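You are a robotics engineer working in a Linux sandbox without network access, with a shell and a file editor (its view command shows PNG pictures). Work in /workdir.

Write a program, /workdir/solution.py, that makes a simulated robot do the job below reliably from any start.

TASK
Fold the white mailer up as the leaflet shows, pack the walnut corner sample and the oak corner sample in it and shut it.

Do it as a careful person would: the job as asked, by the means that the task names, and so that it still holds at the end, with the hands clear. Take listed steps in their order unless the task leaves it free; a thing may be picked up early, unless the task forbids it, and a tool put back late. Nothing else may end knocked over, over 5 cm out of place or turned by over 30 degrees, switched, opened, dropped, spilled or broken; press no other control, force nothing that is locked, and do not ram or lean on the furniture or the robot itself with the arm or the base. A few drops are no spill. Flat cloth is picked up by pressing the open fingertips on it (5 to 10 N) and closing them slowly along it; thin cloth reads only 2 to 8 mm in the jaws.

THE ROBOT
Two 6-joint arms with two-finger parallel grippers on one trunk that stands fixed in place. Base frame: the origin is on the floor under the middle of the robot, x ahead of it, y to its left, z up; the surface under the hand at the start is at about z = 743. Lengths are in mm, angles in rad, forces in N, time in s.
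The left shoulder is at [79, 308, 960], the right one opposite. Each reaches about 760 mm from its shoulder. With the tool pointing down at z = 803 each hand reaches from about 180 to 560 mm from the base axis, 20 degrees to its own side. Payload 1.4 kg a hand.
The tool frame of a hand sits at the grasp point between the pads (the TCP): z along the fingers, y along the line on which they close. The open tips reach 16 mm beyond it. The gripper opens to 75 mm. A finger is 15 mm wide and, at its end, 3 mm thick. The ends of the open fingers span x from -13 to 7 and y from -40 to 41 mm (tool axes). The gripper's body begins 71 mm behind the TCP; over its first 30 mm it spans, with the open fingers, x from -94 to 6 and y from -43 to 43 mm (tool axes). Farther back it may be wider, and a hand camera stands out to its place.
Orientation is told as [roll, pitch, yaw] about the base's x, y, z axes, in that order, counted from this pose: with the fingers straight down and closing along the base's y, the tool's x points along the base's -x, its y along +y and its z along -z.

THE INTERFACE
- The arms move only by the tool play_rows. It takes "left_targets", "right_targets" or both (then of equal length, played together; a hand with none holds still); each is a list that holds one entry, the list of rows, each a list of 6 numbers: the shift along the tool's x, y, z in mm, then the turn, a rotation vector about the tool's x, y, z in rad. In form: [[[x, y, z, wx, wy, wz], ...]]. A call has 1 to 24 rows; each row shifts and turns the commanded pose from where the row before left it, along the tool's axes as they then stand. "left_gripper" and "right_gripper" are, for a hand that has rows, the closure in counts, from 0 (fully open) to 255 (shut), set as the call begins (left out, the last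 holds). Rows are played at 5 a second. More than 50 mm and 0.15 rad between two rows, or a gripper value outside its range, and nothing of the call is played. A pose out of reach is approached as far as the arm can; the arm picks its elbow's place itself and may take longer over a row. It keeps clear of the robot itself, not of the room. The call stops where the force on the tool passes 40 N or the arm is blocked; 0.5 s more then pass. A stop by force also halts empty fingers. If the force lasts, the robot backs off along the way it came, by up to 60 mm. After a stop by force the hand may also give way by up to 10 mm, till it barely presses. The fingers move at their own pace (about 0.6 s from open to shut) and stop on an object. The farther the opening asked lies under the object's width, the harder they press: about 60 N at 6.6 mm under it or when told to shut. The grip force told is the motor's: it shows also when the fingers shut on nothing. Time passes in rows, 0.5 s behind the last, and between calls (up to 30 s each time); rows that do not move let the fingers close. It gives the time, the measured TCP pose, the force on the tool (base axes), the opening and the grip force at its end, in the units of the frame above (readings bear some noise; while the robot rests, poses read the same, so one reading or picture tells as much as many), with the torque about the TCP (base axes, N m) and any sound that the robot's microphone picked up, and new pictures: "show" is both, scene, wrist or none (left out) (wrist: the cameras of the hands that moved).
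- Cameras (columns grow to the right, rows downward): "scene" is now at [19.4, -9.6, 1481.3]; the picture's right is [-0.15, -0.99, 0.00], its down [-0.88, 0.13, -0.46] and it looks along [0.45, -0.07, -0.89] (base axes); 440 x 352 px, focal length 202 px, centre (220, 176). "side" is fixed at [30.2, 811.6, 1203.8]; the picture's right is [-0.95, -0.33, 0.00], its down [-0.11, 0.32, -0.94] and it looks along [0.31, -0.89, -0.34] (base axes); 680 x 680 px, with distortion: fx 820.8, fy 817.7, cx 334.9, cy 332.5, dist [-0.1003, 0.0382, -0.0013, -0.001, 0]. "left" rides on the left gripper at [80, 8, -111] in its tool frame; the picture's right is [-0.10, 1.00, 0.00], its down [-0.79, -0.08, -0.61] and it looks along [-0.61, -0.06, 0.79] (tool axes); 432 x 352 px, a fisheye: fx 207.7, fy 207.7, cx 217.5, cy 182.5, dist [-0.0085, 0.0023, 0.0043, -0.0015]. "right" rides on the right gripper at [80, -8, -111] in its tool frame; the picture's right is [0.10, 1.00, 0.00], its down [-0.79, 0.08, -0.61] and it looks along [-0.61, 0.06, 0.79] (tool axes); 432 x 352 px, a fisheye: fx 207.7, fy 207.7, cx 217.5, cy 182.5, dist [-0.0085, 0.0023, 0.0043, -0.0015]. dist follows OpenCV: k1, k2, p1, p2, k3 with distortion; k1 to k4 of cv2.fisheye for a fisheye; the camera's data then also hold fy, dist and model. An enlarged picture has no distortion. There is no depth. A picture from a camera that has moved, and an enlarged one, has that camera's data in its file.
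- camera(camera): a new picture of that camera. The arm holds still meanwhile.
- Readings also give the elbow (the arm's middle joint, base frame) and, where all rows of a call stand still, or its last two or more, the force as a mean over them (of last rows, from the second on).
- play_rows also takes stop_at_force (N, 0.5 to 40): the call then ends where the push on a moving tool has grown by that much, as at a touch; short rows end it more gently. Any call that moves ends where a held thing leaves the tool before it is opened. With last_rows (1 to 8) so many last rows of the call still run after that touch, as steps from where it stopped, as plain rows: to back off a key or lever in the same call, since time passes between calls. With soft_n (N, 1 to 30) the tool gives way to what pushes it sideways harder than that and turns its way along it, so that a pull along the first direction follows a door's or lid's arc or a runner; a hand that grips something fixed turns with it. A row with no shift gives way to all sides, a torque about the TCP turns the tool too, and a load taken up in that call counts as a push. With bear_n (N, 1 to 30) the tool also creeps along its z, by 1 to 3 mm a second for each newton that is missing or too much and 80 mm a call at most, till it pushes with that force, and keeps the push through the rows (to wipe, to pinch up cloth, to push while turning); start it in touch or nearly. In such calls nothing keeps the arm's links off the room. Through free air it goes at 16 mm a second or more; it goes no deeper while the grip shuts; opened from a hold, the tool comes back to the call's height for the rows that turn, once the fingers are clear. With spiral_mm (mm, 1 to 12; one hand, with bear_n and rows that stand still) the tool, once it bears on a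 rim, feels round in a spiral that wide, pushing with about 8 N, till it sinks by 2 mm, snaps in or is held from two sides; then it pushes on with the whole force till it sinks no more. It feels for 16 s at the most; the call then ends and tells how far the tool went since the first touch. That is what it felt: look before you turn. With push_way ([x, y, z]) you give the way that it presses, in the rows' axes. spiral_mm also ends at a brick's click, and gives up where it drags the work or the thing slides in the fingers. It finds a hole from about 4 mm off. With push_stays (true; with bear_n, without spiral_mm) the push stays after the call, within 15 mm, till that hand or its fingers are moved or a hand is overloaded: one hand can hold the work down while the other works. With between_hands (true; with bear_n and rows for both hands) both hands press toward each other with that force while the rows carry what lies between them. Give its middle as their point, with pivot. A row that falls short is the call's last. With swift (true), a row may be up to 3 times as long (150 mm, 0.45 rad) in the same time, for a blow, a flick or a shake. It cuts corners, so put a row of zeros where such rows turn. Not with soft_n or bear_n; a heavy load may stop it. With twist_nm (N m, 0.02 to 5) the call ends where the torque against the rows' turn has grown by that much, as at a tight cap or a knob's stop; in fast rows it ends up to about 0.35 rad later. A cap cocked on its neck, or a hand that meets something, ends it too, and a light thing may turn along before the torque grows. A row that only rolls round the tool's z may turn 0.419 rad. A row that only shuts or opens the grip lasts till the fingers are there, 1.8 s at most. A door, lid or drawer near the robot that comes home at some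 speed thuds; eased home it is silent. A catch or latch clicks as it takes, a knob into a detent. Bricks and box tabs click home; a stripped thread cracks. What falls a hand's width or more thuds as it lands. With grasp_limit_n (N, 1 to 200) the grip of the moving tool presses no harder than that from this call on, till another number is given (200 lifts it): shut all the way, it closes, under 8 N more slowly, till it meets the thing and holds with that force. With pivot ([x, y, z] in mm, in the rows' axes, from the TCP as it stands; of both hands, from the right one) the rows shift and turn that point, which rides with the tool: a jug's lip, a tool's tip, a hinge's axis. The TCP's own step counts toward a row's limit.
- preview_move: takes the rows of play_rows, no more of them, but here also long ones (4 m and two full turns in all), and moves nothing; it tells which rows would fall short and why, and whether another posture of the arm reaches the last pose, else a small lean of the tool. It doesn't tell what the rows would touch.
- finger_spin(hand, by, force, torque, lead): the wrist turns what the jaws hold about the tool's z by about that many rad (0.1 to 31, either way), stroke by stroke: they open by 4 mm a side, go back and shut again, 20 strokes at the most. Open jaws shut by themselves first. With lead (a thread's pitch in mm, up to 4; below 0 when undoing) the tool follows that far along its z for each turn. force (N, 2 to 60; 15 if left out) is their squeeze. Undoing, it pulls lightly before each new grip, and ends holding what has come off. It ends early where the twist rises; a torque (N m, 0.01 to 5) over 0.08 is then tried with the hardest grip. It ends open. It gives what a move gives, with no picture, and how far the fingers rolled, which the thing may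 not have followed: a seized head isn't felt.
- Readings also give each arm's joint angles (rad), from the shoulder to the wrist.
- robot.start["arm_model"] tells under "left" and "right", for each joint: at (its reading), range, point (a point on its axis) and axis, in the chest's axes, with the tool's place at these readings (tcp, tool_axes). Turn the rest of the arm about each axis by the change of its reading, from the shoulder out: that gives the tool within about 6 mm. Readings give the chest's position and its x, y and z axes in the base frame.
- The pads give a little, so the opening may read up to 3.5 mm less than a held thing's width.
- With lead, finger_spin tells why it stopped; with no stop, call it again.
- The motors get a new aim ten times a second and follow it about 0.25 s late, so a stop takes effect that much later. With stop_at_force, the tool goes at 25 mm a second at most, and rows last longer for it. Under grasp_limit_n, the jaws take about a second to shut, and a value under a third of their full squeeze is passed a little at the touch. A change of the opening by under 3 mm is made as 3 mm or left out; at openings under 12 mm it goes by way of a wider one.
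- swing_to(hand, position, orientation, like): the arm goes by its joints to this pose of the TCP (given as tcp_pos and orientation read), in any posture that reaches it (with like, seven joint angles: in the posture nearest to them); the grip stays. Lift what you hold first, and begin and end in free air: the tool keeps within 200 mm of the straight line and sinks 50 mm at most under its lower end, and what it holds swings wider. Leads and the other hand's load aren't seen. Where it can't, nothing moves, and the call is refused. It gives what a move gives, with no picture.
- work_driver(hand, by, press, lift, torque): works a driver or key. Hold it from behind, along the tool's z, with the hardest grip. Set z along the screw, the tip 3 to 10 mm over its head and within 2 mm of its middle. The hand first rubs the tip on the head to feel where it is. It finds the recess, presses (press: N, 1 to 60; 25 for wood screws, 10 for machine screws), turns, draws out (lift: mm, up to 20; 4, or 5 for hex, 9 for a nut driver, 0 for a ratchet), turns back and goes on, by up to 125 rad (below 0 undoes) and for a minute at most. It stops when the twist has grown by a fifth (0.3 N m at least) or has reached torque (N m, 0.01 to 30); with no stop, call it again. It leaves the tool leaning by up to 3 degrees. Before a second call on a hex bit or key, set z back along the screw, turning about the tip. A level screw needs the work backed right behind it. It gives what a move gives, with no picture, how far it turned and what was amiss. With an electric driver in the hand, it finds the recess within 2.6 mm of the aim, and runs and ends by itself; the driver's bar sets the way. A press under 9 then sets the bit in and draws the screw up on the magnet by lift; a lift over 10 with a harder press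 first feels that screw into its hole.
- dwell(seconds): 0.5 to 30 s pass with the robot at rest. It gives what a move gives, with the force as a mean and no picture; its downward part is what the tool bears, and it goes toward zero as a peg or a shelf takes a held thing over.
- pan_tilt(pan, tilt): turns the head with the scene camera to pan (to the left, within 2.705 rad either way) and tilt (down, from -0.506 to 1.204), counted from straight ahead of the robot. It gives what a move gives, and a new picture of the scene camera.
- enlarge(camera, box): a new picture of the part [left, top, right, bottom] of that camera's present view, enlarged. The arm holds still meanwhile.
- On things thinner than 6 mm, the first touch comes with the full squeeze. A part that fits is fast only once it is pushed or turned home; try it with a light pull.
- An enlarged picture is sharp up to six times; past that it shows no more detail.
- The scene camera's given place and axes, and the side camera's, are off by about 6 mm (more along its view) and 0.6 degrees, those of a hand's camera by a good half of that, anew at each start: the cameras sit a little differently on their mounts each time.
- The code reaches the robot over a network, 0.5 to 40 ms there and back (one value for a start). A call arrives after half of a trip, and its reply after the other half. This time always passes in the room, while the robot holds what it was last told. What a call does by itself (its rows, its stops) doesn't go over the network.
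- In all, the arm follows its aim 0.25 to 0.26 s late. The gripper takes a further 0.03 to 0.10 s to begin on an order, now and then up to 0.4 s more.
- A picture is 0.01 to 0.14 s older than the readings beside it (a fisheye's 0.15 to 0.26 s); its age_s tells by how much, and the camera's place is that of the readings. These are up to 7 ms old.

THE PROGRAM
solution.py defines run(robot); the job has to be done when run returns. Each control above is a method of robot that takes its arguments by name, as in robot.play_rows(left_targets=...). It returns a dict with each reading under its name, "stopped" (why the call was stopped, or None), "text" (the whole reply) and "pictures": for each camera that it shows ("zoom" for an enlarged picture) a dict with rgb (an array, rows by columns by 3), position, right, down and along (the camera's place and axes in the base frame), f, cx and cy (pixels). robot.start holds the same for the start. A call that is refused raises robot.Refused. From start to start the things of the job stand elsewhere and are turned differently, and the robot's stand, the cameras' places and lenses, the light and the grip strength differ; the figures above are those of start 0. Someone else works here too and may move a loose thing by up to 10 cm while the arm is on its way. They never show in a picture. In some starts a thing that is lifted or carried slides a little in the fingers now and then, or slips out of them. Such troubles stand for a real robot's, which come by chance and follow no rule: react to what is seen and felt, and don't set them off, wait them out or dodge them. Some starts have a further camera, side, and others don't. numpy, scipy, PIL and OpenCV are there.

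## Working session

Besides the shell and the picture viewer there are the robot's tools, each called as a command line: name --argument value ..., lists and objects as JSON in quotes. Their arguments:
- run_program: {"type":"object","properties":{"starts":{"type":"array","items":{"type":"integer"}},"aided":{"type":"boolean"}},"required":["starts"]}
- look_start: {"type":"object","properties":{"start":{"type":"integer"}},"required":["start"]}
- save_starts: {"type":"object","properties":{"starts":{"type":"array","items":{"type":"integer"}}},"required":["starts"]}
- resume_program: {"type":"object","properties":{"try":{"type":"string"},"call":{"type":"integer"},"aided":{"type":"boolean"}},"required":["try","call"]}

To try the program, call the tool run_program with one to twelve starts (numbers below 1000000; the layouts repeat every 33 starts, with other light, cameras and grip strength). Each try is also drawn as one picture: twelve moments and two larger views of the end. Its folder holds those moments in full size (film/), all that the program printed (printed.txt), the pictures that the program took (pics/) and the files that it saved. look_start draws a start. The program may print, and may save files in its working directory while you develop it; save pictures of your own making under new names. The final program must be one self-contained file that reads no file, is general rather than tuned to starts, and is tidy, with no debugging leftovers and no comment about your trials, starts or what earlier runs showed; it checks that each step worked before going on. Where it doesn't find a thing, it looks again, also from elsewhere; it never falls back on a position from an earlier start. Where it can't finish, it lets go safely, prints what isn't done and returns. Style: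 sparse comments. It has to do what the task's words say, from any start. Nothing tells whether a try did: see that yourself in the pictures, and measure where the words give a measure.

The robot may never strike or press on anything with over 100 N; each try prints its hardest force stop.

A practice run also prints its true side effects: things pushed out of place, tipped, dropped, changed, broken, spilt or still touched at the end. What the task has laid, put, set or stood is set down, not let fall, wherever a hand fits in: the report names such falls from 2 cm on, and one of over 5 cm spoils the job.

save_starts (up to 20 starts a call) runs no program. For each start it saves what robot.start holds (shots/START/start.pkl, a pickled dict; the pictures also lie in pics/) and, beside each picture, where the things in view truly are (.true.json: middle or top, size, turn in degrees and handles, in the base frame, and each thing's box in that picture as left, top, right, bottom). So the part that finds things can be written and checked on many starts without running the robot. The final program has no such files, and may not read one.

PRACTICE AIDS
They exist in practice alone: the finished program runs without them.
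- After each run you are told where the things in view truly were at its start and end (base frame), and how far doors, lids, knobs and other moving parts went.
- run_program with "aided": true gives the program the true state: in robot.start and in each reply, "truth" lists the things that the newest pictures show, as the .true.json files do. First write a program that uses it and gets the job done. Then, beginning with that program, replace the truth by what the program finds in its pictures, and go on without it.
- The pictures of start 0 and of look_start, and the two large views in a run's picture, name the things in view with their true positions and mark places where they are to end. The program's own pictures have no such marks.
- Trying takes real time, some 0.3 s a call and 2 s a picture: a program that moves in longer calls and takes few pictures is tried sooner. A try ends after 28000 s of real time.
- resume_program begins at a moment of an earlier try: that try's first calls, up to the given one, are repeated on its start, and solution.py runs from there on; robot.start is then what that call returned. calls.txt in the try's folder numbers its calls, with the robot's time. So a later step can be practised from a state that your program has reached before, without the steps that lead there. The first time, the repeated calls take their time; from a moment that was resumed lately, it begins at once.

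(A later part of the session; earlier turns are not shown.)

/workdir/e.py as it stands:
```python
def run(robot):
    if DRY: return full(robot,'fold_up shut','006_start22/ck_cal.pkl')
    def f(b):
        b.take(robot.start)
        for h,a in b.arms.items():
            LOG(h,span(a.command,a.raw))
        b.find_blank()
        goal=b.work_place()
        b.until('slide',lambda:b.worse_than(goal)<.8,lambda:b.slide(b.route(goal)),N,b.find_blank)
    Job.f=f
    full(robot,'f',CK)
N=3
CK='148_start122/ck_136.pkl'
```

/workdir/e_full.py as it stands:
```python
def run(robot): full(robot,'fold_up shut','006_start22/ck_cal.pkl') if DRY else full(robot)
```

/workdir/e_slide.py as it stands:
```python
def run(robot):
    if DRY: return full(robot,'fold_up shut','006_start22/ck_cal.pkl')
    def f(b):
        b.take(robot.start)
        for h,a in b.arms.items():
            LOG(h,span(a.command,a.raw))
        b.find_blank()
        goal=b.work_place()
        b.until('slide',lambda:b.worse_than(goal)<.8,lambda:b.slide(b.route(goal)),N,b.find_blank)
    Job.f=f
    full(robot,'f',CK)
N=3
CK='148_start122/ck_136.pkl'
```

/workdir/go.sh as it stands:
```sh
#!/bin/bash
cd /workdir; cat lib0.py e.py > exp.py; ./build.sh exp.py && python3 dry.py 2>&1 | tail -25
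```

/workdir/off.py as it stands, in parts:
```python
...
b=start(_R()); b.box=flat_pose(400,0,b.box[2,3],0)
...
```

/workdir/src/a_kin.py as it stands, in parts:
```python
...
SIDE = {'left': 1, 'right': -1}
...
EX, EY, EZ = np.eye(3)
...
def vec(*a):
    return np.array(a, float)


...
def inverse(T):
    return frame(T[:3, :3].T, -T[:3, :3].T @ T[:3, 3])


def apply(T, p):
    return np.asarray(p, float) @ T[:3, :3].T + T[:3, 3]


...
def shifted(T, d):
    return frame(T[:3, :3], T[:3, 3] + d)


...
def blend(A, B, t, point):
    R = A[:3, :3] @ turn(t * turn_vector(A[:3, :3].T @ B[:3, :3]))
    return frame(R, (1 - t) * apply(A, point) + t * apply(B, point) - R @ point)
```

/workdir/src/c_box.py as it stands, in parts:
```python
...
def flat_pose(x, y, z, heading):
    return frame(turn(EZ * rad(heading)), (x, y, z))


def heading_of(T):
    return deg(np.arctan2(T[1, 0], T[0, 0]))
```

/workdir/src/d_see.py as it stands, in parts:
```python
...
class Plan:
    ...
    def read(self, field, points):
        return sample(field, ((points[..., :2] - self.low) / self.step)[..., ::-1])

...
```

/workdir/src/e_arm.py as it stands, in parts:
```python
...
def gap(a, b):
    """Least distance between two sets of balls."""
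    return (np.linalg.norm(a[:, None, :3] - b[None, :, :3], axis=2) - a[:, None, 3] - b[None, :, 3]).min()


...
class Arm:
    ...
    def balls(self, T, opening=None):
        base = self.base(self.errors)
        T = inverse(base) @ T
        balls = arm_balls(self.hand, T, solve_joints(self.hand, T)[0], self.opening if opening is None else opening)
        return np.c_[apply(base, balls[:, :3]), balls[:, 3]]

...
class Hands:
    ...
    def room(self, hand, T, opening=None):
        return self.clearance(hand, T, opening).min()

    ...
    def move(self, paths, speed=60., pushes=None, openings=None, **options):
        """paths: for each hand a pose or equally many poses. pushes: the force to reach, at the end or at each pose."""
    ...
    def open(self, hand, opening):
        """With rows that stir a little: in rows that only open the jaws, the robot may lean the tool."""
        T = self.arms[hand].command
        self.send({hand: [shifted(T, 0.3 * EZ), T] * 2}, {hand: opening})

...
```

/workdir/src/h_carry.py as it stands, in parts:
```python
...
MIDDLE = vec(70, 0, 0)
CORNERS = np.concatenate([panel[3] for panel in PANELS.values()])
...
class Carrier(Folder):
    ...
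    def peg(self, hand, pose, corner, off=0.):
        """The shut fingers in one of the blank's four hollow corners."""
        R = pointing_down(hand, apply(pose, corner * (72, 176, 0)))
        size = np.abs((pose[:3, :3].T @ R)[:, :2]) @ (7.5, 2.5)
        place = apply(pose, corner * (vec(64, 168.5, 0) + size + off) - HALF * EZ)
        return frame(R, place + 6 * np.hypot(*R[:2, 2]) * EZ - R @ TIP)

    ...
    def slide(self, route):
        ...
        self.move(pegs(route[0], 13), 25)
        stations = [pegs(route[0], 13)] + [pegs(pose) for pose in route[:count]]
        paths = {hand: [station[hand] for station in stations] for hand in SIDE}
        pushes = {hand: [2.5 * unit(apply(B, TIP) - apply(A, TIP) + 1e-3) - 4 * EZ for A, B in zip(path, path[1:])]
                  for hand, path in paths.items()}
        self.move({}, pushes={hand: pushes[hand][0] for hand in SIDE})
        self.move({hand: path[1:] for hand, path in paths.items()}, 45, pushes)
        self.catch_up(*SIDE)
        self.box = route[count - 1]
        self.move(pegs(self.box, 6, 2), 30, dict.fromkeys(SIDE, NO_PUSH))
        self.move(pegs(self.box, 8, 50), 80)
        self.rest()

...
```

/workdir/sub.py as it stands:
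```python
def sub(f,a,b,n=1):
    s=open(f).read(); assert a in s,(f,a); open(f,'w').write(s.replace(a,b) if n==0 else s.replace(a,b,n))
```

```bash
cd /workdir && sed -n 40,58p src/e_arm.py; sed -n 216,225p src/e_arm.py; sed -n 264,300p src/e_arm.py; sed -n 345,359p src/e_arm.py; sed -n 118,149p src/f_cell.py; grep -n -A12 "def reach(" src/g_fold.py; sed -n 9,20p src/h_carry.py
```

```text
def hand_skin(opening):
    """Points on the fingers and on the palm, in the tool's axes."""
    points = [(x, y, z) for x in np.linspace(-94, 8, 9) for y in np.linspace(-43, 43, 8) for z in (-69, -86)]
    for back in range(0, 81, 10):
        thick, wide = np.interp(back, (0, 30, 75), (2.3, 7.5, 28)), np.interp(back, (0, 55), (7, 57))
        points += [(x, s * (opening / 2 + y), 16 - back) for x in np.linspace(-wide, 6, 2 + back // 15)
                   for y in (0, thick) for s in (1, -1)]
    return np.array(points)


def arm_balls(hand, T, j, opening):
    """The hand without its fingertips and the forearm, as rows of x, y, z and radius."""
    wide = max(33., opening / 2 + 12)
    palm = [(x, y, -76, 12) for x in (-6, -44, -82) for y in (-wide, 0, wide)]
    balls = np.array(palm + [(-44, 0, -120, 34), (-44, 0, -166, 38), (40, 0, -115, 8), (87, 0, -115, 20)])
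    _, joints, axes = chain(hand, j)
    arm = [joints[4] + 58 * axes[4]] + [joints[3] + t * (joints[2] - joints[3]) for t in np.linspace(0, 1, 6)]
    return np.r_[np.c_[apply(T, balls[:, :3]), balls[:, 3]], np.c_[arm, [38] * 7]]

    def clearance(self, hand, T, opening=None):
        """How far (about mm) a pose is from the joints' limits, the robot's body and the board."""
        arm = self.arms[hand]
        (j, margin), balls = arm.joints_for(T), arm.balls(T, opening)
        lowest = min(*balls[:, 2] - balls[:, 3], balls[WRIST_MOTOR, 2] - 64)
        return vec(200 * margin - 6, arm.body_gap(j, opening), lowest - self.table)

    def room(self, hand, T, opening=None):
        return self.clearance(hand, T, opening).min()

    def send(self, poses, openings=None, **options):
        for hand, mm in (openings or {}).items():
            options[hand + '_gripper'] = int(np.clip(round(255 * (1 - mm / 75)), 0, 255))
        while True:
            fine = self.within_row_limits(poses)
            for hand, path in fine.items():
                steps = [inverse(A) @ B for A, B in zip(path, path[1:25])]
                options[hand + '_targets'] = [[np.r_[D[:3, 3], turn_vector(D[:3, :3])].tolist() for D in steps]]
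            reply = self.robot.play_rows(**options)
            stop, done = reply['stopped'] or '', len(steps)
            wanted = {hand: [arm.command] for hand, arm in self.arms.items()}
            for hand, arm in self.arms.items():
                arm.command = arm.pose_in(reply) if stop else fine[hand][done] if hand in fine else arm.command
            self.take(reply)
            self.astray = set() if stop else self.astray | set(fine) if shortfall(reply) else self.astray
            # Card that only brushes both fingers counts as held, and its leaving ends the call.
            if 'left the tool' in stop and not len(self.load):
                done = min(done, max(1, int(re.search(r'row (\d+)', stop + ' row 1').group(1)) - 1))
                left = {hand: path[done:done + 1] + path[done:] for hand, path in fine.items()}
                poses = {hand: left.get(hand) or wanted[hand] * max(map(len, left.values())) for hand in SIDE}
            elif stop or shortfall(reply) > 1.5:
                for arm in self.arms.values():
                    arm.aim, arm.lead, arm.push = arm.joints.copy(), np.zeros(6), NO_PUSH
                raise Trouble('a move was cut short')
            else:
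                poses = {hand: path[done + 1:] for hand, path in fine.items()}
                if not any(poses.values()):
                    return reply

    def renew_command(self, hand):
        """A row that fell short leaves the command unknown; a swing on the spot sets it anew."""
        arm = self.arms[hand]
        angles = Rotation.from_matrix(arm.command[:3, :3] @ DOWN).as_euler('xyz')
        with suppress(self.robot.Refused):
            self.take(self.robot.swing_to(hand=hand, position=arm.command[:3, 3].tolist(), orientation=angles.tolist()))
            self.astray.discard(hand)

    def obstacles(self):
        return np.zeros((1, 3))

    def crowding(self, hand, poses, opening, things):
        """How much a path comes too near to the things, the other arm and the arm's own limits."""
        arm, other = self.arms[hand], self.arms[OTHER[hand]]
        skin, beside, total = np.r_[hand_skin(opening), self.load], other.balls(other.goal), 0.
        for T in poses:
            balls = arm.balls(T, opening)
            body = np.r_[np.c_[apply(T, skin), np.zeros(len(skin))], balls[9:]]
            free = (things.query(body[:, :3], distance_upper_bound=60)[0] - body[:, 3]).min()
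            room = self.room(hand, T, opening)
            total += max(0, 14 - free) ** 2 + max(0, 32 - gap(balls, beside)) ** 2 + 4 * max(0, 4 - room) ** 2
        return total

    def withdraw(self):
        self.load = NO_LOAD
        for hand, arm in self.arms.items():
            if span(arm.goal, self.rest_pose(hand)) > 40:
                with suppress(Trouble):
                    low = apply(arm.pose, TIP)[2] < self.table + 22
                    self.move({}, pushes={hand: NO_PUSH}, openings={hand: arm.opening + 12 if low else 75})
                    self.move({hand: shifted(backed(arm.goal, 18), 6 * EZ)}, 60)
                    self.open(hand, 75)
                    self.move({hand: shifted(backed(arm.goal, 50), 10 * EZ)}, 80)
        for hand in 3 * list(SIDE):
            with suppress(Trouble):
                self.rest(hand)

    def rest_pose(self, hand):
        s, off = SIDE[hand], self.middle_y * SIDE[hand]
        x, y = (np.interp(off, (-80, 120), ends) for ends in ((260, 235), (385, 530)))
        return frame(tool_axes(25 * s, 12, 180 + 25 * s), (x, s * y, 985))

    def rest(self, *hands, ahead=0):
        for hand in hands or SIDE:
            T = shifted(self.rest_pose(hand), ahead * vec(1, -SIDE[hand], -0.3))
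            if span(self.arms[hand].goal, T) > 5:
                self.arms[hand].point = TIP
                self.travel(hand, T)

    def obstacles(self):
        things = [self.fixtures] + [apply(pose, SAMPLE_TOP) for pose in self.samples]
        if self.box is not None:
            things.append(card_points(self.box, self.angles))
        return np.concatenate(things)

46:    def reach(self, hand, T, over, opening, within=None):
47-        self.travel(hand, T, self.table + over - 16, opening, check=self.check_place)
48-        if within:
49-            self.settle(hand, within=within)
50-
51-    def stroke(self, hand, pose, force, steps, speed=50., **options):
52-        self.move({hand: [pose(t) for t in steps]}, speed, {hand: self.way([force(t) for t in steps])}, **options)
53-
54-    def press(self, hand, place, R, over, force=20.):
55-        self.arms[hand].point = TIP
56-        T = self.at((*place, 0)[:3], R)
57-        if not self.arms[hand].push.any() or span(T, self.arms[hand].goal) > 10:
58-            self.reach(hand, shifted(T, 14 * EZ), over, 0, 2)
def shoulder_distance(hand, place):
    return np.linalg.norm(place[..., :2] - (60, 300 * SIDE[hand]), axis=-1)


def pointing_down(hand, place):
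    """Tool axes in which the hand reaches a place easily."""
    heading = deg(np.arctan2(place[1] - 300 * SIDE[hand], place[0] - 60))
    roll = np.interp(place[0], (230, 310), (1, 0)) * (np.copysign(90, heading) - heading)
    R = tool_axes(heading + roll, np.interp(shoulder_distance(hand, place), (420, 640), (0, 38)), heading + 180)
    return turn(EY * rad(np.interp(place[0], (165, 255), (40, 0)))) @ R
```

```bash
cd /workdir && cat off.py; grep -n "slide" runs/*/log.txt | grep -E "^runs/1[3-5][0-9]" | awk -F: '{print $1, $3}' | tail -70
```

```text
# offline bench: python3 -i / exec(open('off.py').read())
import glob,os
_src=''.join(open(f).read() for f in sorted(glob.glob('/workdir/src/[a-y]_*.py')))+open('/workdir/dev.py').read().replace("open('log.txt','w')","__import__('sys').stdout")+open('/workdir/lib0.py').read()
exec(compile(_src,'src','exec'))
class _R: start={}; Refused=Exception
b=start(_R()); b.box=flat_pose(400,0,b.box[2,3],0)
for a in b.arms.values(): a.opening=0
runs/138_start27/log.txt [110] STAGE slide the mailer within reach
runs/138_start27/log.txt [110] slide 7 7 [-1.  1.  0.]
runs/138_start4/log.txt [82] STAGE slide the mailer within reach
runs/138_start4/log.txt [82] slide 11 11 [1. 1. 0.]
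runs/138_start4/log.txt [109] STAGE slide the mailer within reach
runs/138_start4/log.txt [109] slide 2 2 [-1.  1.  0.]
runs/138_start5/log.txt [80] STAGE slide the mailer within reach
runs/138_start5/log.txt [80] slide 4 4 [-1.  1.  0.]
runs/138_start5/log.txt [107] STAGE slide the mailer within reach
runs/138_start5/log.txt [107] slide 2 2 [1. 1. 0.]
runs/138_start6/log.txt [55] STAGE slide the mailer within reach
runs/138_start6/log.txt [55] slide 6 6 [-1.  1.  0.]
runs/138_start6/log.txt [85] STAGE slide the mailer within reach
runs/138_start6/log.txt [85] slide 3 3 [1. 1. 0.]
runs/138_start7/log.txt [110] STAGE slide the mailer within reach
runs/138_start7/log.txt [110] slide 13 13 [-1.  1.  0.]
runs/138_start7/log.txt [139] STAGE slide the mailer within reach
runs/138_start7/log.txt [139] slide 2 2 [1. 1. 0.]
runs/138_start8/log.txt [154] STAGE slide the mailer within reach
runs/138_start8/log.txt [154] slide 17 17 [1. 1. 0.]
runs/146_start45/log.txt [82] STAGE slide the mailer within reach
runs/146_start45/log.txt [82] slide 8 8 [1. 1. 0.]
runs/146_start45/log.txt [111] STAGE slide the mailer within reach
runs/146_start45/log.txt [111] slide 2 2 [-1.  1.  0.]
runs/146_start46/log.txt [133] STAGE slide the mailer within reach
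runs/146_start46/log.txt [133] slide 5 5 [-1.  1.  0.]
runs/146_start50/log.txt [138] STAGE slide the mailer within reach
runs/146_start50/log.txt [138] slide 6 6 [1. 1. 0.]
runs/146_start50/log.txt [166] STAGE slide the mailer within reach
runs/146_start50/log.txt [166] slide 2 2 [-1.  1.  0.]
runs/146_start55/log.txt [106] STAGE slide the mailer within reach
runs/146_start55/log.txt [106] slide 3 3 [-1.  1.  0.]
runs/146_start55/log.txt [134] STAGE slide the mailer within reach
runs/146_start55/log.txt [134] slide 2 2 [1. 1. 0.]
runs/146_start57/log.txt [111] STAGE slide the mailer within reach
runs/146_start57/log.txt [111] slide 4 4 [1. 1. 0.]
runs/146_start59/log.txt [107] STAGE slide the mailer within reach
runs/146_start59/log.txt [107] slide 5 5 [1. 1. 0.]
runs/146_start59/log.txt [135] STAGE slide the mailer within reach
runs/146_start59/log.txt [135] slide 3 3 [-1.  1.  0.]
runs/146_start61/log.txt [104] STAGE slide the mailer within reach
runs/146_start61/log.txt [104] slide 7 7 [-1.  1.  0.]
runs/146_start61/log.txt [133] STAGE slide the mailer within reach
runs/146_start61/log.txt [133] slide 3 3 [1. 1. 0.]
runs/146_start62/log.txt [108] STAGE slide the mailer within reach
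runs/146_start62/log.txt [108] slide 17 17 [1. 1. 0.]
runs/146_start62/log.txt [112] RELAXED right [ 2. 10.  1.] ['<lambda>', 'slide', 'reach', 'travel']
runs/146_start62/log.txt [118] RELAXED right [1. 6. 1.] ['<lambda>', 'slide', 'move', '<genexpr>']
runs/146_start63/log.txt [92] STAGE slide the mailer within reach
runs/146_start63/log.txt [92] slide 18 18 [1. 1. 0.]
runs/146_start63/log.txt [108] RELAXED right [1. 7. 1.] ['<lambda>', 'slide', 'move', '<genexpr>']
runs/146_start64/log.txt [81] STAGE slide the mailer within reach
runs/146_start64/log.txt [81] slide 7 7 [-1.  1.  0.]
runs/146_start65/log.txt [108] STAGE slide the mailer within reach
runs/146_start65/log.txt [108] slide 5 5 [1. 1. 0.]
runs/146_start65/log.txt [135] STAGE slide the mailer within reach
runs/146_start65/log.txt [135] slide 3 3 [-1.  1.  0.]
runs/148_start114/log.txt [81] STAGE slide the mailer within reach
runs/148_start114/log.txt [81] slide 3 3 [1. 1. 0.]
runs/148_start122/log.txt [108] STAGE slide the mailer within reach
runs/148_start122/log.txt [108] slide 16 38 [ 1. -1.  0.]
runs/148_start122/log.txt [136] STAGE slide the mailer within reach
runs/148_start122/log.txt [136] slide 26 26 [1. 1. 0.]
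runs/148_start122/log.txt [166] STAGE slide the mailer within reach
runs/148_start122/log.txt [166] slide 8 8 [-1.  1.  0.]
runs/156_start122/log.txt [143] STAGE slide
runs/156_start122/log.txt [143] slide 25 25 [-1.  1.  0.]
runs/156_start122/log.txt [150] TROUBLE a move was cut short ['<lambda>
runs/156_start122/log.txt [168] STAGE slide
runs/156_start122/log.txt [168] slide 22 22 [-1.  1.  0.]
```

```bash
cd /workdir && cat > t9.py <<'E'
exec(open('off.py').read())
z=b.box[2,3]
goal=flat_pose(385,20,z,4)
for st in [(431,-24,69),(430,6,59),(430,-24,75),(430,-24,50),(430,0,40),(430,0,-40),(430,0,-60)]:
    b.box=flat_pose(st[0],st[1],z,st[2])
    route=[blend(b.box,goal,t,MIDDLE) for t in np.linspace(0,1,9)]
    print(st)
    for x,y in itertools.product((1,-1),repeat=2):
        corners={'left':vec(x,y,0),'right':vec(-x,-y,0)}
        out=[]
        for pose in route:
            pegs={h:b.peg(h,pose,corners[h]) for h in SIDE}
            out.append('%d/%d'%(min(b.room(h,T,0) for h,T in pegs.items()),gap(*(b.arms[h].balls(T,0) for h,T in pegs.items()))))
        g=[]
        for up in (14,30,54):
            pegs={'left':shifted(b.peg('left',route[0],corners['left'],13),14*EZ),'right':shifted(b.peg('right',route[0],corners['right'],13),up*EZ)}
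            g.append(int(gap(*(b.arms[h].balls(T,0) for h,T in pegs.items()))))
        print('  ',x,y,out,g)
E
python3 t9.py 2>&1 | tail -40; cat runs/156_start122/log.txt | cut -c1-250
```

```text
(431, -24, 69)
   1 1 ['32/183', '30/203', '35/217', '49/230', '67/236', '79/234', '79/232', '61/232', '36/229'] [211, 216, 218]
   1 -1 ['19/51', '16/24', '14/-8', '15/-41', '16/-46', '16/-37', '22/-39', '28/-44', '35/-38'] [51, 44, 37]
   -1 1 ['21/44', '18/74', '16/104', '17/131', '21/157', '27/181', '33/200', '27/207', '24/221'] [32, 36, 37]
   -1 -1 ['-48/-36', '-42/-19', '2/-38', '33/-50', '39/-54', '48/-48', '51/-64', '43/-45', '37/-65'] [-34, -40, -36]
(430, 6, 59)
   1 1 ['33/209', '42/222', '54/233', '67/238', '79/236', '79/234', '79/232', '58/232', '36/229'] [246, 246, 241]
   1 -1 ['19/14', '17/-14', '17/-35', '16/-38', '16/-35', '19/-30', '24/-40', '29/-42', '35/-38'] [6, -5, -19]
   -1 1 ['22/83', '21/107', '21/131', '23/153', '27/174', '32/193', '30/201', '26/209', '24/221'] [74, 78, 82]
   -1 -1 ['12/-41', '33/-62', '35/-54', '41/-54', '47/-51', '50/-57', '45/-58', '41/-48', '37/-65'] [-14, -8, -6]
(430, -24, 75)
   1 1 ['33/164', '30/191', '28/209', '37/224', '56/235', '78/235', '79/232', '62/232', '36/229'] [191, 196, 202]
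   1 -1 ['20/72', '15/46', '13/5', '13/-24', '14/-42', '15/-36', '18/-36', '27/-44', '35/-38'] [83, 75, 66]
   -1 1 ['21/22', '16/51', '14/86', '15/119', '17/148', '24/174', '32/199', '28/206', '24/221'] [10, 10, 10]
   -1 -1 ['-46/-43', '-42/-33', '-22/-25', '33/-55', '37/-57', '46/-49', '52/-65', '44/-45', '37/-65'] [-46, -56, -51]
(430, -24, 50)
   1 1 ['58/222', '66/231', '76/239', '79/238', '79/236', '79/234', '76/233', '55/233', '36/229'] [259, 259, 254]
   1 -1 ['-42/-38', '-42/-33', '-10/-48', '20/-54', '22/-48', '24/-41', '27/-47', '31/-43', '35/-38'] [-34, -43, -43]
   -1 1 ['24/109', '24/129', '26/150', '29/168', '33/184', '33/196', '29/203', '26/210', '24/221'] [106, 109, 114]
   -1 -1 ['-42/-18', '4/-37', '33/-48', '38/-54', '46/-50', '51/-61', '46/-52', '41/-52', '37/-65'] [-10, 1, 17]
(430, 0, 40)
   1 1 ['79/240', '79/240', '79/239', '79/237', '79/235', '79/234', '70/233', '53/233', '36/229'] [278, 277, 273]
   1 -1 ['-42/-33', '11/-51', '24/-55', '25/-49', '26/-39', '27/-44', '30/-45', '32/-40', '35/-38'] [-22, -27, -26]
   -1 1 ['33/144', '33/159', '33/172', '33/185', '32/194', '29/200', '27/206', '25/213', '24/221'] [152, 156, 161]
   -1 -1 ['33/-46', '37/-54', '42/-58', '48/-51', '47/-59', '44/-56', '41/-47', '39/-55', '37/-65'] [-47, -36, -20]
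(430, 0, -40)
   1 1 ['20/143', '20/159', '21/174', '21/188', '19/200', '18/206', '19/214', '24/224', '36/229'] [149, 143, 135]
   1 -1 ['33/-48', '36/-56', '40/-57', '45/-55', '50/-55', '50/-47', '48/-53', '47/-52', '35/-38'] [-59, -64, -68]
   -1 1 ['77/240', '79/240', '79/238', '79/236', '79/234', '78/233', '57/233', '37/232', '24/221'] [278, 278, 280]
   -1 -1 ['10/-43', '20/-52', '31/-57', '33/-54', '33/-54', '33/-58', '33/-47', '34/-56', '37/-65'] [-19, -17, -15]
(430, 0, -60)
   1 1 ['18/77', '16/103', '16/130', '19/156', '21/179', '20/196', '18/207', '20/218', '36/229'] [64, 55, 44]
   1 -1 ['11/-45', '33/-57', '33/-52', '36/-52', '42/-49', '49/-59', '53/-43', '49/-54', '35/-38'] [-14, -21, -32]
   -1 1 ['23/206', '34/220', '48/232', '66/237', '79/236', '79/233', '68/232', '42/232', '24/221'] [242, 242, 238]
   -1 -1 ['21/23', '18/-10', '18/-38', '18/-49', '19/-45', '28/-49', '33/-57', '33/-49', '37/-65'] [19, 21, 20]
[136] left 6.66
[136] right 4.25
[143] blank [431.1 -23.6 750.9] 69.35 0.91 287
[143] STAGE slide
[143] slide 25 25 [-1.  1.  0.]
[150] TEXT right hand out of reach, approached as far as the arm can: row 2 (row 2: the arm would meet the other arm; short by 8.0 mm and 0.0 rad)
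[150] TROUBLE a move was cut short ['<lambda>:2606', 'slide:2039', 'reach:1304', 'travel:960', 'move:884', '_spy_send:2564', 'send:851']
[152] TEXT left hand out of reach, approached as far as the arm can: row 1 (row 1: the arm would meet the other arm; short by 35.0 mm and 0.052 rad)
[168] blank [430.    5.9 750.1] 59.38 0.91 292
[168] STAGE slide
[168] slide 22 22 [-1.  1.  0.]
[197] blank [388.8   0.1 748. ] -0.04 0.87 263
[197] DONE
[197] FINAL left lid wing=0.0@0 tuck flap=0.0@0 lid=0.0@0 back wall=-0.0@0 right lid wing=0.0@0 wal@9 oak@9
```

```bash
cd /workdir && cat > t10.py <<'E'
exec(open('off.py').read())
z=b.box[2,3]
goal=flat_pose(385,20,z,4)
import sys
def sim(st,lim):
    b.box=flat_pose(st[0],st[1],z,st[2]); out=[]
    for k in range(8):
        A,B=b.box,goal
        route=[blend(A,B,t,MIDDLE) for t in np.linspace(0,1,2+int(np.abs(apply(A,CORNERS)-apply(B,CORNERS)).max()/15))]
        clockwise, options = heading_of(inverse(route[0]) @ route[-1]) < 0, []
        for x,y in itertools.product((1,-1),repeat=2):
            corners={'left':vec(x,y,0),'right':vec(-x,-y,0)}; count=0
            for pose,off in [(route[0],13)]+[(p,0) for p in route]:
                pegs={h:b.peg(h,pose,corners[h],off) for h in SIDE}
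                if min(b.room(h,T,0) for h,T in pegs.items())<-12 or gap(*(b.arms[h].balls(T,0) for h,T in pegs.items()))<lim: break
                count+=off==0
            options.append((count*(1+.5*((x*y<0)==clockwise)),count,(x,y)))
        _,count,c=max(options)
        if count<2: out.append('STUCK'); break
        b.box=route[count-1]; out.append((c,int(heading_of(b.box))))
        if count==len(route): break
    return out
for st in [(431,-24,106),(470,-24,106),(430,40,112),(430,0,-133),(470,40,-133),(400,-40,-140),(430,0,175)]:
    for lim in (35,55): print(st,lim,sim(st,lim))
E
time python3 t10.py 2>&1 | tail -40; grep -h -E "blank \[|slide [0-9]" runs/1[34]*_start{14,23,47,56}/log.txt | head -40
```

```text
(431, -24, 106) 35 [((1, 1), 3)]
(431, -24, 106) 55 [((1, 1), 3)]
(470, -24, 106) 35 [((1, 1), 3)]
(470, -24, 106) 55 [((1, -1), 72), ((1, 1), 3)]
(430, 40, 112) 35 [((1, 1), 4)]
(430, 40, 112) 55 [((1, -1), 73), ((1, 1), 4)]
(430, 0, -133) 35 [((-1, -1), -66), ((-1, 1), 4)]
(430, 0, -133) 55 [((-1, -1), -73), ((-1, 1), 4)]
(470, 40, -133) 35 [((-1, -1), -64), ((-1, 1), 4)]
(470, 40, -133) 55 [((-1, -1), -68), ((-1, 1), 4)]
(400, -40, -140) 35 [((-1, -1), -67), ((-1, 1), 3)]
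(400, -40, -140) 55 [((-1, -1), -75), ((-1, 1), 3)]
(430, 0, 175) 35 [((1, -1), 69), ((1, 1), 3)]
(430, 0, 175) 55 [((1, -1), 74), ((1, 1), 3)]
[10] blank [435.4 -99.2 752.4] 105.63 0.88 290
[108] slide 39 39 [1. 1. 0.]
[137] blank [352.9 -99.1 750.6] 32.59 0.82 264
[137] slide 19 19 [-1.  1.  0.]
[164] blank [335.1 -24.1 748.6] -0.41 0.91 291
[164] slide 5 5 [1. 1. 0.]
[192] blank [381.  -18.3 748.2] 1.97 0.84 289
[192] slide 2 2 [-1.  1.  0.]
[220] blank [383.2 -22.2 748. ] -0.98 0.85 289
real	0m2.451s
user	0m2.462s
sys	0m0.079s
grep: runs/1[34]*_start14/log.txt: No such file or directory
grep: runs/1[34]*_start47/log.txt: No such file or directory
grep: runs/1[34]*_start56/log.txt: No such file or directory
```

```bash
cd /workdir && sed -n 33,36p src/h_carry.py && sed -n 13,30p src/f_cell.py && python3 - <<'E'
from sub import sub
sub('src/h_carry.py',"""            for pose in route:
                pegs = {hand: self.peg(hand, pose, corners[hand]) for hand in SIDE}
                if (min(self.room(hand, T, 0) for hand, T in pegs.items()) < -12 or
                        gap(*(self.arms[hand].balls(T, 0) for hand, T in pegs.items())) < 35):
                    break
                count += 1
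            options.append((count * (1 + 0.5 * ((x * y < 0) == clockwise)), count, corners))
        _, count, corners = max(options, key=lambda option: option[0])
""","""            for pose in route:
                pegs = {hand: self.peg(hand, pose, corners[hand]) for hand in SIDE}
                if (min(self.room(hand, T, 0) for hand, T in pegs.items()) < -12 or
                        gap(*(self.arms[hand].balls(T, 0) for hand, T in pegs.items())) < (50 if count else 65)):
                    break
                count += 1
            merit = count * (1 + 0.5 * ((x * y < 0) == clockwise)) / (1 + 2 * self.failed_corners.count((x, y)))
            options.append((merit * (count > 1), count, corners))
        _, count, corners = max(options, key=lambda option: option[0])
        self.failed_corners += (tuple(corners['left'][:2]),)
""")
sub('src/h_carry.py',"""        self.box = route[count - 1]
        self.move(pegs(self.box, 6, 2)""","""        self.box, self.failed_corners = route[count - 1], ()
        self.move(pegs(self.box, 6, 2)""")
E
sed -n 33,36p src/h_carry.py
```

```text
class Carrier(Folder):
    """Carries the samples and slides the flat blank."""

    def ease(self, hand, T, things=None):
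class Bench(Hands):
    """The arms together with what the cameras have found."""

    def __init__(self, robot):
        super().__init__(robot)
        self.scene = robot.start['pictures']['scene']
        self.head_error = np.eye(4)
        self.whites = {}
        self.box = self.home = self.taken = None
        self.angles = {name: 0. for name in PANELS if name != 'base'}
        self.locked = set()
        self.plan = Plan()
        self.off_board = self.off_stand = self.off_fence = None
        self.fixtures = np.zeros((1, 3))
        self.samples, self.slots_filled = [], []
        self.middle_y = 0.

    @property
class Carrier(Folder):
    """Carries the samples and slides the flat blank."""

    def ease(self, hand, T, things=None):
```

```bash
cd /workdir && python3 - <<'E'
from sub import sub
sub('src/h_carry.py','''    """Carries the samples and slides the flat blank."""

''','''    """Carries the samples and slides the flat blank."""
    failed_corners = ()

''')
E
cp e_slide.py e.py; ./go.sh
```

```text
CMD slab 21 left ['run:2602', 'full:2581', 'fold_up:2312', 'until:2098', 'attempt:2083', 'lock_left:2268', 'roll_side:1549']
TIGHT ['close_lid:2347', 'pinch_tuck:1653', 'pinch:1461'] left relax [-2. -4.  1.] gap 266 [ 85.  73. 222.]
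dry ok
```

resume_program --try "147_start122" --call 133

```text
start 122: the program ran to its end; ended at 290 s after 65 calls; force stops 0; side effects: none; picture: runs/157_start122/film.png
truly, at the start (base frame, mm): white mailer middle [437.0, -105.0, 747.0], turned 16.0 degrees; walnut corner sample middle [615.0, 252.0, 756.0], turned -164.0 degrees; white mailer inside top [436.0, -101.0, 749.0], turned 16.0 degrees; oak corner sample middle [455.0, -456.0, 756.0], turned -176.0 degrees; shirt mount middle [370.0, 592.0, 745.0], turned -91.0 degrees; white mailer tuck flap middle [360.0, 172.0, 747.0], turned to -0.0 degrees (shut 90.0, open 0.0); white mailer left front ear middle [333.0, -235.0, 747.0], turned to -0.0 degrees (shut 90.0, open 0.0); white mailer lid middle [385.0, 82.0, 747.0], turned to 0.0 degrees (shut 90.0, open 0.0); white mailer left inner wall middle [235.0, -161.0, 747.0], turned to -0.0 degrees (shut 90.0, open 0.0); mailer leaflet middle [632.0, -459.0, 879.0], turned -88.0 degrees; white mailer left wall top middle [268.0, -152.0, 747.0], turned to -0.0 degrees (shut 90.0, open 0.0); white mailer right lid wing middle [500.0, 116.0, 747.0], turned to 0.0 degrees (shut 90.0, open 0.0); white mailer left lid wing middle [268.0, 51.0, 747.0], turned to 0.0 degrees (shut 90.0, open 0.0)
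truly, at the end (base frame, mm): white mailer middle [385.0, -10.0, 747.0], turned -89.0 degrees; walnut corner sample middle [302.0, -477.0, 756.0], turned -180.0 degrees; white mailer inside top [389.0, -10.0, 749.0], turned -89.0 degrees; oak corner sample middle [455.0, -456.0, 756.0], turned -176.0 degrees; white mailer left inner wall middle [381.0, 199.0, 747.0], turned to 0.1 degrees (shut 90.0, open 0.0); shirt mount middle [370.0, 592.0, 745.0], turned -91.0 degrees; white mailer left wall top middle [382.0, 165.0, 747.0], turned to -0.0 degrees (shut 90.0, open 0.0); white mailer left front ear middle [286.0, 123.0, 747.0], turned to 0.0 degrees (shut 90.0, open 0.0); white mailer left outer wall middle [383.0, 130.0, 747.0], turned to 0.0 degrees (shut 90.0, open 0.0); white mailer right inner wall middle [389.0, -219.0, 747.0], turned to 0.1 degrees (shut 90.0, open 0.0); white mailer left back ear middle [479.0, 127.0, 747.0], turned to 0.0 degrees (shut 90.0, open 0.0); mailer leaflet middle [632.0, -459.0, 879.0], turned -88.0 degrees; white mailer right wall top middle [388.0, -185.0, 747.0], turned to -0.0 degrees (shut 90.0, open 0.0); white mailer right front ear middle [291.0, -146.0, 747.0], turned to 0.0 degrees (shut 90.0, open 0.0)
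truly, parts that move: white mailer tuck flap turns from 90 (shut) to 0 (open) degrees: -0 at the start, -0 to -0 on the way, 0 at the end; white mailer left front ear turns from 90 (shut) to 0 (open) degrees: -0 at the start, -0 to -0 on the way, 0 at the end; white mailer lid turns from 90 (shut) to 0 (open) degrees: 0 at the start, 0 to 0 on the way, 0 at the end; white mailer left inner wall turns from 90 (shut) to 0 (open) degrees: -0 at the start, -0 to 0.1 on the way, 0.1 at the end; white mailer left wall top turns from 90 (shut) to 0 (open) degrees: -0 at the start, -0.1 to -0 on the way, -0 at the end; white mailer right lid wing turns from 90 (shut) to 0 (open) degrees: 0 at the start, 0 to 0 on the way, 0 at the end; white mailer left lid wing turns from 90 (shut) to 0 (open) degrees: 0 at the start, 0 to 0 on the way, 0 at the end; white mailer left back ear turns from 90 (shut) to 0 (open) degrees: 0 at the start, 0 to 0 on the way, 0 at the end
```

```bash
cd /workdir && cat runs/157_start122/log.txt | cut -c1-200; sed -n 174,216p src/h_carry.py
```

```text
[136] left 6.66
[136] right 4.25
[143] blank [431.1 -23.6 750.9] 69.35 0.91 288
[143] STAGE slide
[143] slide 25 25 [1. 1. 0.]
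[172] blank [434.4  -6.2 749.4] 42.57 0.86 277
[172] STAGE slide
[172] slide 16 16 [-1.  1.  0.]
[201] blank [384.6  -3.5 748.1] 1.01 0.86 281
[201] DONE

    def in_tray(self, pose):
        corners = apply(inverse(self.box) @ pose, SAMPLE_OUTLINE)
        return corners[:, 0].min() > -55 and corners[:, 0].max() < 68 and np.abs(corners[:, 1]).max() < 90

    def in_slot(self, pose):
        return self.in_tray(pose) and any(apart(pose, self.box @ slot(heading)) < 45 for heading in self.slots_filled)

    def pack(self):
        """Lays one sample into the tray, or first puts it where it can be taken the right way."""
        outside = [i for i in (0, 1) if not self.in_slot(self.samples[i])]
        fallen_in = [i for i in outside if self.in_tray(self.samples[i])]

        def best_hand(index, heading):
            return max((self.ease(hand, self.samples[index] @ grasp(-heading, 30)), hand) for hand in SIDE)

        def merit(index, heading):
            if len(outside) == 2:
                return min(best_hand(index, heading)[0], 8) + 0.1 * max(-20, best_hand(1 - index, heading + 180)[0])
            other = apply(inverse(self.box) @ self.samples[1 - index], SAMPLE_TOP)
            return min(20, cKDTree(other).query(apply(slot(heading), SAMPLE_TOP))[0].min())

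        index, heading = max(itertools.product(fallen_in or outside, range(0, 360, 90)),
                             key=lambda choice: merit(*choice))
        (ease, hand), G = best_hand(index, heading), grasp(-heading, 30)
        LOG('pack', index, heading, hand, ease)
        if ease < 3 or fallen_in:
            places = self.free_places(index, self.plan.filled([apply(self.box, rectangle((-150, -200), (150, 200)))]))
            goals = [T for T in places[:900:3] if self.ease('left' if T[1, 3] > 0 else 'right', T @ G) > 20]
            if not self.shift_sample(index, goals):
                raise Trouble('a sample is out of reach')
        elif self.pick(hand, index, G):
            T = self.box @ slot(heading) @ G
            inward = self.way((-8, -0.9 * slot(heading)[1, 3], 0))
            self.travel(hand, shifted(T, inward + 88 * EZ), self.table + 100, speed=150, check=self.check_place)
            self.settle(hand, within=3)
            self.check_hold(hand)
            self.move({hand: [shifted(T, inward + 45 * EZ), shifted(T, 30 * EZ)]}, 50)
            self.set_down(hand, T)
            self.samples.insert(index, self.box @ slot(heading))
            self.slots_filled.append(heading)
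            self.move({hand: [shifted(T, inward + 50 * EZ), shifted(T, inward + 90 * EZ)]}, 80)
        self.rest(hand)
```

```bash
cd /workdir && cp e_full.py e.py && ./go.sh && python3 final.py && wc solution.py && cp solution.py final_158.py
```

```text
CMD slab 21 left ['run:2601', 'full:2581', 'fold_up:2312', 'until:2098', 'attempt:2083', 'lock_left:2268', 'roll_side:1549']
TIGHT ['close_lid:2347', 'pinch_tuck:1653', 'pinch:1461'] left relax [-2. -4.  1.] gap 266 [ 85.  73. 222.]
dry ok
unused attrs set()
undefined set()
2328 lines; 0 long
  2327  13468 111743 solution.py
```

run_program --starts '[155,147,146,153,159,138,136,149,132,140,161,162]'

```text
start 155: the program ran to its end; ended at 1308 s after 774 calls; force stops 0; side effects: none; picture: runs/158_start155/film.png
truly, at the start (base frame, mm): white mailer middle [437.0, -105.0, 759.0], turned 16.0 degrees; walnut corner sample middle [615.0, 252.0, 767.0], turned -164.0 degrees; white mailer inside top [436.0, -101.0, 760.0], turned 16.0 degrees; oak corner sample middle [455.0, -456.0, 767.0], turned -176.0 degrees; shirt mount middle [370.0, 592.0, 756.0], turned -91.0 degrees; white mailer left front ear middle [333.0, -235.0, 759.0], turned to -0.0 degrees (shut 90.0, open 0.0); white mailer tuck flap middle [360.0, 172.0, 759.0], turned to -0.0 degrees (shut 90.0, open 0.0); white mailer left inner wall middle [235.0, -161.0, 759.0], turned to -0.0 degrees (shut 90.0, open 0.0); white mailer left wall top middle [268.0, -152.0, 759.0], turned to -0.0 degrees (shut 90.0, open 0.0); mailer leaflet middle [632.0, -459.0, 890.0], turned -88.0 degrees; white mailer left outer wall middle [302.0, -143.0, 759.0], turned to 0.0 degrees (shut 90.0, open 0.0); white mailer lid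 middle [385.0, 82.0, 759.0], turned to 0.0 degrees (shut 90.0, open 0.0); white mailer front wall middle [463.0, -199.0, 759.0], turned to 0.0 degrees (shut 90.0, open 0.0); white mailer right lid wing middle [500.0, 116.0, 759.0], turned to 0.0 degrees (shut 90.0, open 0.0); white mailer left lid wing middle [268.0, 51.0, 759.0], turned to 0.0 degrees (shut 90.0, open 0.0)
truly, at the end (base frame, mm): white mailer middle [396.0, -17.0, 759.0], turned -92.0 degrees; walnut corner sample middle [396.0, -35.0, 770.0], turned -2.0 degrees; white mailer inside top [400.0, -17.0, 760.0], turned -92.0 degrees; oak corner sample middle [405.0, 1.0, 770.0], turned 177.0 degrees; shirt mount middle [370.0, 592.0, 756.0], turned -91.0 degrees; white mailer left wall top middle [400.0, 88.0, 821.0], turned to 92.6 degrees (shut 90.0, open 0.0); white mailer left front ear middle [363.0, 89.0, 789.0], turned to 89.6 degrees (shut 90.0, open 0.0); white mailer left outer wall middle [400.0, 91.0, 790.0], turned to 89.6 degrees (shut 90.0, open 0.0); white mailer left inner wall middle [400.0, 84.0, 790.0], turned to 86.8 degrees (shut 90.0, open 0.0); white mailer left lid wing middle [400.0, 80.0, 796.0], turned to 89.1 degrees (shut 90.0, open 0.0); white mailer left back ear middle [436.0, 86.0, 789.0], turned to 89.6 degrees (shut 90.0, open 0.0); mailer leaflet middle [632.0, -459.0, 890.0], turned -88.0 degrees
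truly, parts that move: white mailer left front ear turns from 90 (shut) to 0 (open) degrees: -0 at the start, -8.3 to 113.7 on the way, 89.6 at the end; white mailer tuck flap turns from 90 (shut) to 0 (open) degrees: -0 at the start, -0 to 127.2 on the way, 88.1 at the end; white mailer left inner wall turns from 90 (shut) to 0 (open) degrees: -0 at the start, -0 to 114.1 on the way, 86.8 at the end; white mailer left wall top turns from 90 (shut) to 0 (open) degrees: -0 at the start, -0.1 to 98.2 on the way, 92.6 at the end; white mailer left outer wall turns from 90 (shut) to 0 (open) degrees: 0 at the start, -0.1 to 90.5 on the way, 89.6 at the end; white mailer lid turns from 90 (shut) to 0 (open) degrees: 0 at the start, -6.6 to 91.4 on the way, 91.4 at the end; white mailer front wall turns from 90 (shut) to 0 (open) degrees: 0 at the start, 0 to 138.9 on the way, 89.2 at the end; white mailer right lid wing turns from 90 (shut) to 0 (open) degrees: 0 at the start, -1.4 to 172 on the way, 91 at the end
The mailer is folded up and shut, with both samples in it.

start 147: the program ran to its end; ended at 1177 s after 691 calls; force stops 0; side effects: none; picture: runs/158_start147/film.png
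truly, at the start (base frame, mm): white mailer middle [369.0, 23.0, 747.0], turned -88.0 degrees; walnut corner sample middle [553.0, 374.0, 755.0], turned -133.0 degrees; white mailer inside top [373.0, 23.0, 748.0], turned -88.0 degrees; oak corner sample middle [460.0, -357.0, 755.0], turned 8.0 degrees; white mailer left front ear middle [267.0, 154.0, 747.0], turned to -0.0 degrees (shut 90.0, open 0.0); white mailer left outer wall middle [363.0, 163.0, 747.0], turned to 0.0 degrees (shut 90.0, open 0.0); white mailer left wall top middle [362.0, 198.0, 747.0], turned to -0.0 degrees (shut 90.0, open 0.0); white mailer left inner wall middle [360.0, 232.0, 747.0], turned to -0.0 degrees (shut 90.0, open 0.0); white mailer right front ear middle [278.0, -116.0, 747.0], turned to -0.0 degrees (shut 90.0, open 0.0); white mailer front wall middle [271.0, 19.0, 747.0], turned to 0.0 degrees (shut 90.0, open 0.0); white mailer left back ear middle [460.0, 162.0, 747.0], turned to 0.0 degrees (shut 90.0, open 0.0); white mailer right wall top middle [376.0, -152.0, 747.0], turned to -0.0 degrees (shut 90.0, open 0.0); white mailer right outer wall middle [375.0, -117.0, 747.0], turned to 0.0 degrees (shut 90.0, open 0.0); white mailer right inner wall middle [377.0, -186.0, 747.0], turned to -0.0 degrees (shut 90.0, open 0.0); white mailer back wall middle [467.0, 27.0, 747.0], turned to 0.0 degrees (shut 90.0, open 0.0); white mailer right back ear middle [471.0, -108.0, 747.0], turned to 0.0 degrees (shut 90.0, open 0.0)
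truly, at the end (base frame, mm): white mailer middle [411.0, 1.0, 747.0], turned -87.0 degrees; walnut corner sample middle [413.0, 29.0, 758.0], turned -177.0 degrees; white mailer inside top [415.0, 1.0, 748.0], turned -87.0 degrees; oak corner sample middle [414.0, -19.0, 758.0], turned 3.0 degrees; shirt mount middle [381.0, 673.0, 744.0], turned -87.0 degrees; white mailer right wall top middle [416.0, -104.0, 810.0], turned to 92.7 degrees (shut 90.0, open 0.0); white mailer right front ear middle [379.0, -105.0, 778.0], turned to 89.6 degrees (shut 90.0, open 0.0); white mailer right outer wall middle [416.0, -107.0, 779.0], turned to 89.6 degrees (shut 90.0, open 0.0); white mailer right inner wall middle [416.0, -100.0, 779.0], turned to 86.6 degrees (shut 90.0, open 0.0); white mailer right lid wing middle [416.0, -96.0, 784.0], turned to 89.7 degrees (shut 90.0, open 0.0); white mailer left wall top middle [407.0, 106.0, 810.0], turned to 92.5 degrees (shut 90.0, open 0.0); white mailer left front ear middle [370.0, 105.0, 778.0], turned to 89.6 degrees (shut 90.0, open 0.0); white mailer right back ear middle [452.0, -102.0, 777.0], turned to 89.6 degrees (shut 90.0, open 0.0); white mailer left outer wall middle [407.0, 110.0, 779.0], turned to 89.6 degrees (shut 90.0, open 0.0); mailer leaflet middle [669.0, -370.0, 878.0], turned -88.0 degrees; white mailer left inner wall middle [407.0, 103.0, 779.0], turned to 86.9 degrees (shut 90.0, open 0.0)
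truly, parts that move: white mailer left front ear turns from 90 (shut) to 0 (open) degrees: -0 at the start, -4.2 to 112.3 on the way, 89.6 at the end; white mailer left outer wall turns from 90 (shut) to 0 (open) degrees: 0 at the start, 0 to 90.5 on the way, 89.6 at the end; white mailer left wall top turns from 90 (shut) to 0 (open) degrees: -0 at the start, -0.4 to 98.2 on the way, 92.5 at the end; white mailer left inner wall turns from 90 (shut) to 0 (open) degrees: -0 at the start, -0 to 112.1 on the way, 86.9 at the end; white mailer right front ear turns from 90 (shut) to 0 (open) degrees: -0 at the start, -4.2 to 156.6 on the way, 89.6 at the end; white mailer front wall turns from 90 (shut) to 0 (open) degrees: 0 at the start, 0 to 136.7 on the way, 89.2 at the end; white mailer left back ear turns from 90 (shut) to 0 (open) degrees: 0 at the start, -5.6 to 129.6 on the way, 89.6 at the end; white mailer right wall top turns from 90 (shut) to 0 (open) degrees: -0 at the start, -0.2 to 99.3 on the way, 92.7 at the end
The mailer is folded up and shut, with both samples in it.

start 146: the program ran to its end; ended at 1275 s after 756 calls; force stops 0; side effects: none; picture: runs/158_start146/film.png
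truly, at the start (base frame, mm): white mailer middle [509.0, -100.0, 751.0], turned 137.0 degrees; walnut corner sample middle [743.0, 106.0, 760.0], turned -171.0 degrees; white mailer inside top [507.0, -103.0, 753.0], turned 137.0 degrees; oak corner sample middle [358.0, -462.0, 760.0], turned 102.0 degrees; white mailer right lid wing middle [287.0, -159.0, 751.0], turned to 0.0 degrees (shut 90.0, open 0.0); white mailer lid middle [376.0, -241.0, 751.0], turned to 0.0 degrees (shut 90.0, open 0.0); white mailer right back ear middle [345.0, -77.0, 751.0], turned to 0.0 degrees (shut 90.0, open 0.0); white mailer tuck flap middle [312.0, -308.0, 751.0], turned to -0.0 degrees (shut 90.0, open 0.0); white mailer back wall middle [442.0, -171.0, 751.0], turned to -0.0 degrees (shut 90.0, open 0.0); white mailer right outer wall middle [408.0, -3.0, 751.0], turned to 0.0 degrees (shut 90.0, open 0.0); packing work board middle [481.0, -242.0, 745.0], turned -101.0 degrees; white mailer right wall top middle [382.0, 20.0, 751.0], turned to -0.0 degrees (shut 90.0, open 0.0); white mailer left lid wing middle [462.0, -325.0, 751.0], turned to 0.0 degrees (shut 90.0, open 0.0); white mailer right inner wall middle [357.0, 44.0, 751.0], turned to -0.0 degrees (shut 90.0, open 0.0); shirt mount middle [561.0, 552.0, 749.0], turned -103.0 degrees; white mailer left back ear middle [541.0, -263.0, 751.0], turned to 0.0 degrees (shut 90.0, open 0.0)
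truly, at the end (base frame, mm): white mailer middle [409.0, 0.0, 751.0], turned -91.0 degrees; walnut corner sample middle [412.0, 19.0, 763.0], turned -91.0 degrees; white mailer inside top [413.0, 0.0, 753.0], turned -91.0 degrees; oak corner sample middle [415.0, -20.0, 763.0], turned 90.0 degrees; white mailer left wall top middle [411.0, 106.0, 814.0], turned to 92.7 degrees (shut 90.0, open 0.0); white mailer left front ear middle [374.0, 106.0, 782.0], turned to 89.6 degrees (shut 90.0, open 0.0); white mailer left outer wall middle [411.0, 109.0, 783.0], turned to 89.6 degrees (shut 90.0, open 0.0); mailer leaflet middle [588.0, -574.0, 882.0], turned -101.0 degrees; white mailer left inner wall middle [411.0, 102.0, 783.0], turned to 86.6 degrees (shut 90.0, open 0.0); white mailer left lid wing middle [411.0, 97.0, 788.0], turned to 89.9 degrees (shut 90.0, open 0.0); white mailer left back ear middle [447.0, 105.0, 781.0], turned to 89.6 degrees (shut 90.0, open 0.0); shirt mount middle [561.0, 552.0, 749.0], turned -103.0 degrees; packing work board middle [482.0, -242.0, 745.0], turned -101.0 degrees
truly, parts that move: white mailer right lid wing turns from 90 (shut) to 0 (open) degrees: 0 at the start, 0 to 172 on the way, 91.2 at the end; white mailer lid turns from 90 (shut) to 0 (open) degrees: 0 at the start, -6.2 to 91.5 on the way, 91.5 at the end; white mailer right back ear turns from 90 (shut) to 0 (open) degrees: 0 at the start, -8.3 to 161.9 on the way, 89.6 at the end; white mailer tuck flap turns from 90 (shut) to 0 (open) degrees: -0 at the start, -1.8 to 125.2 on the way, 88.1 at the end; white mailer back wall turns from 90 (shut) to 0 (open) degrees: -0 at the start, -0 to 91.4 on the way, 90.6 at the end; white mailer right outer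 wall turns from 90 (shut) to 0 (open) degrees: 0 at the start, -0.1 to 90.5 on the way, 89.6 at the end; white mailer right wall top turns from 90 (shut) to 0 (open) degrees: -0 at the start, -0.2 to 98.9 on the way, 92.6 at the end; white mailer left lid wing turns from 90 (shut) to 0 (open) degrees: 0 at the start, -10.9 to 172 on the way, 89.9 at the end
The mailer is folded up and shut, with both samples in it.

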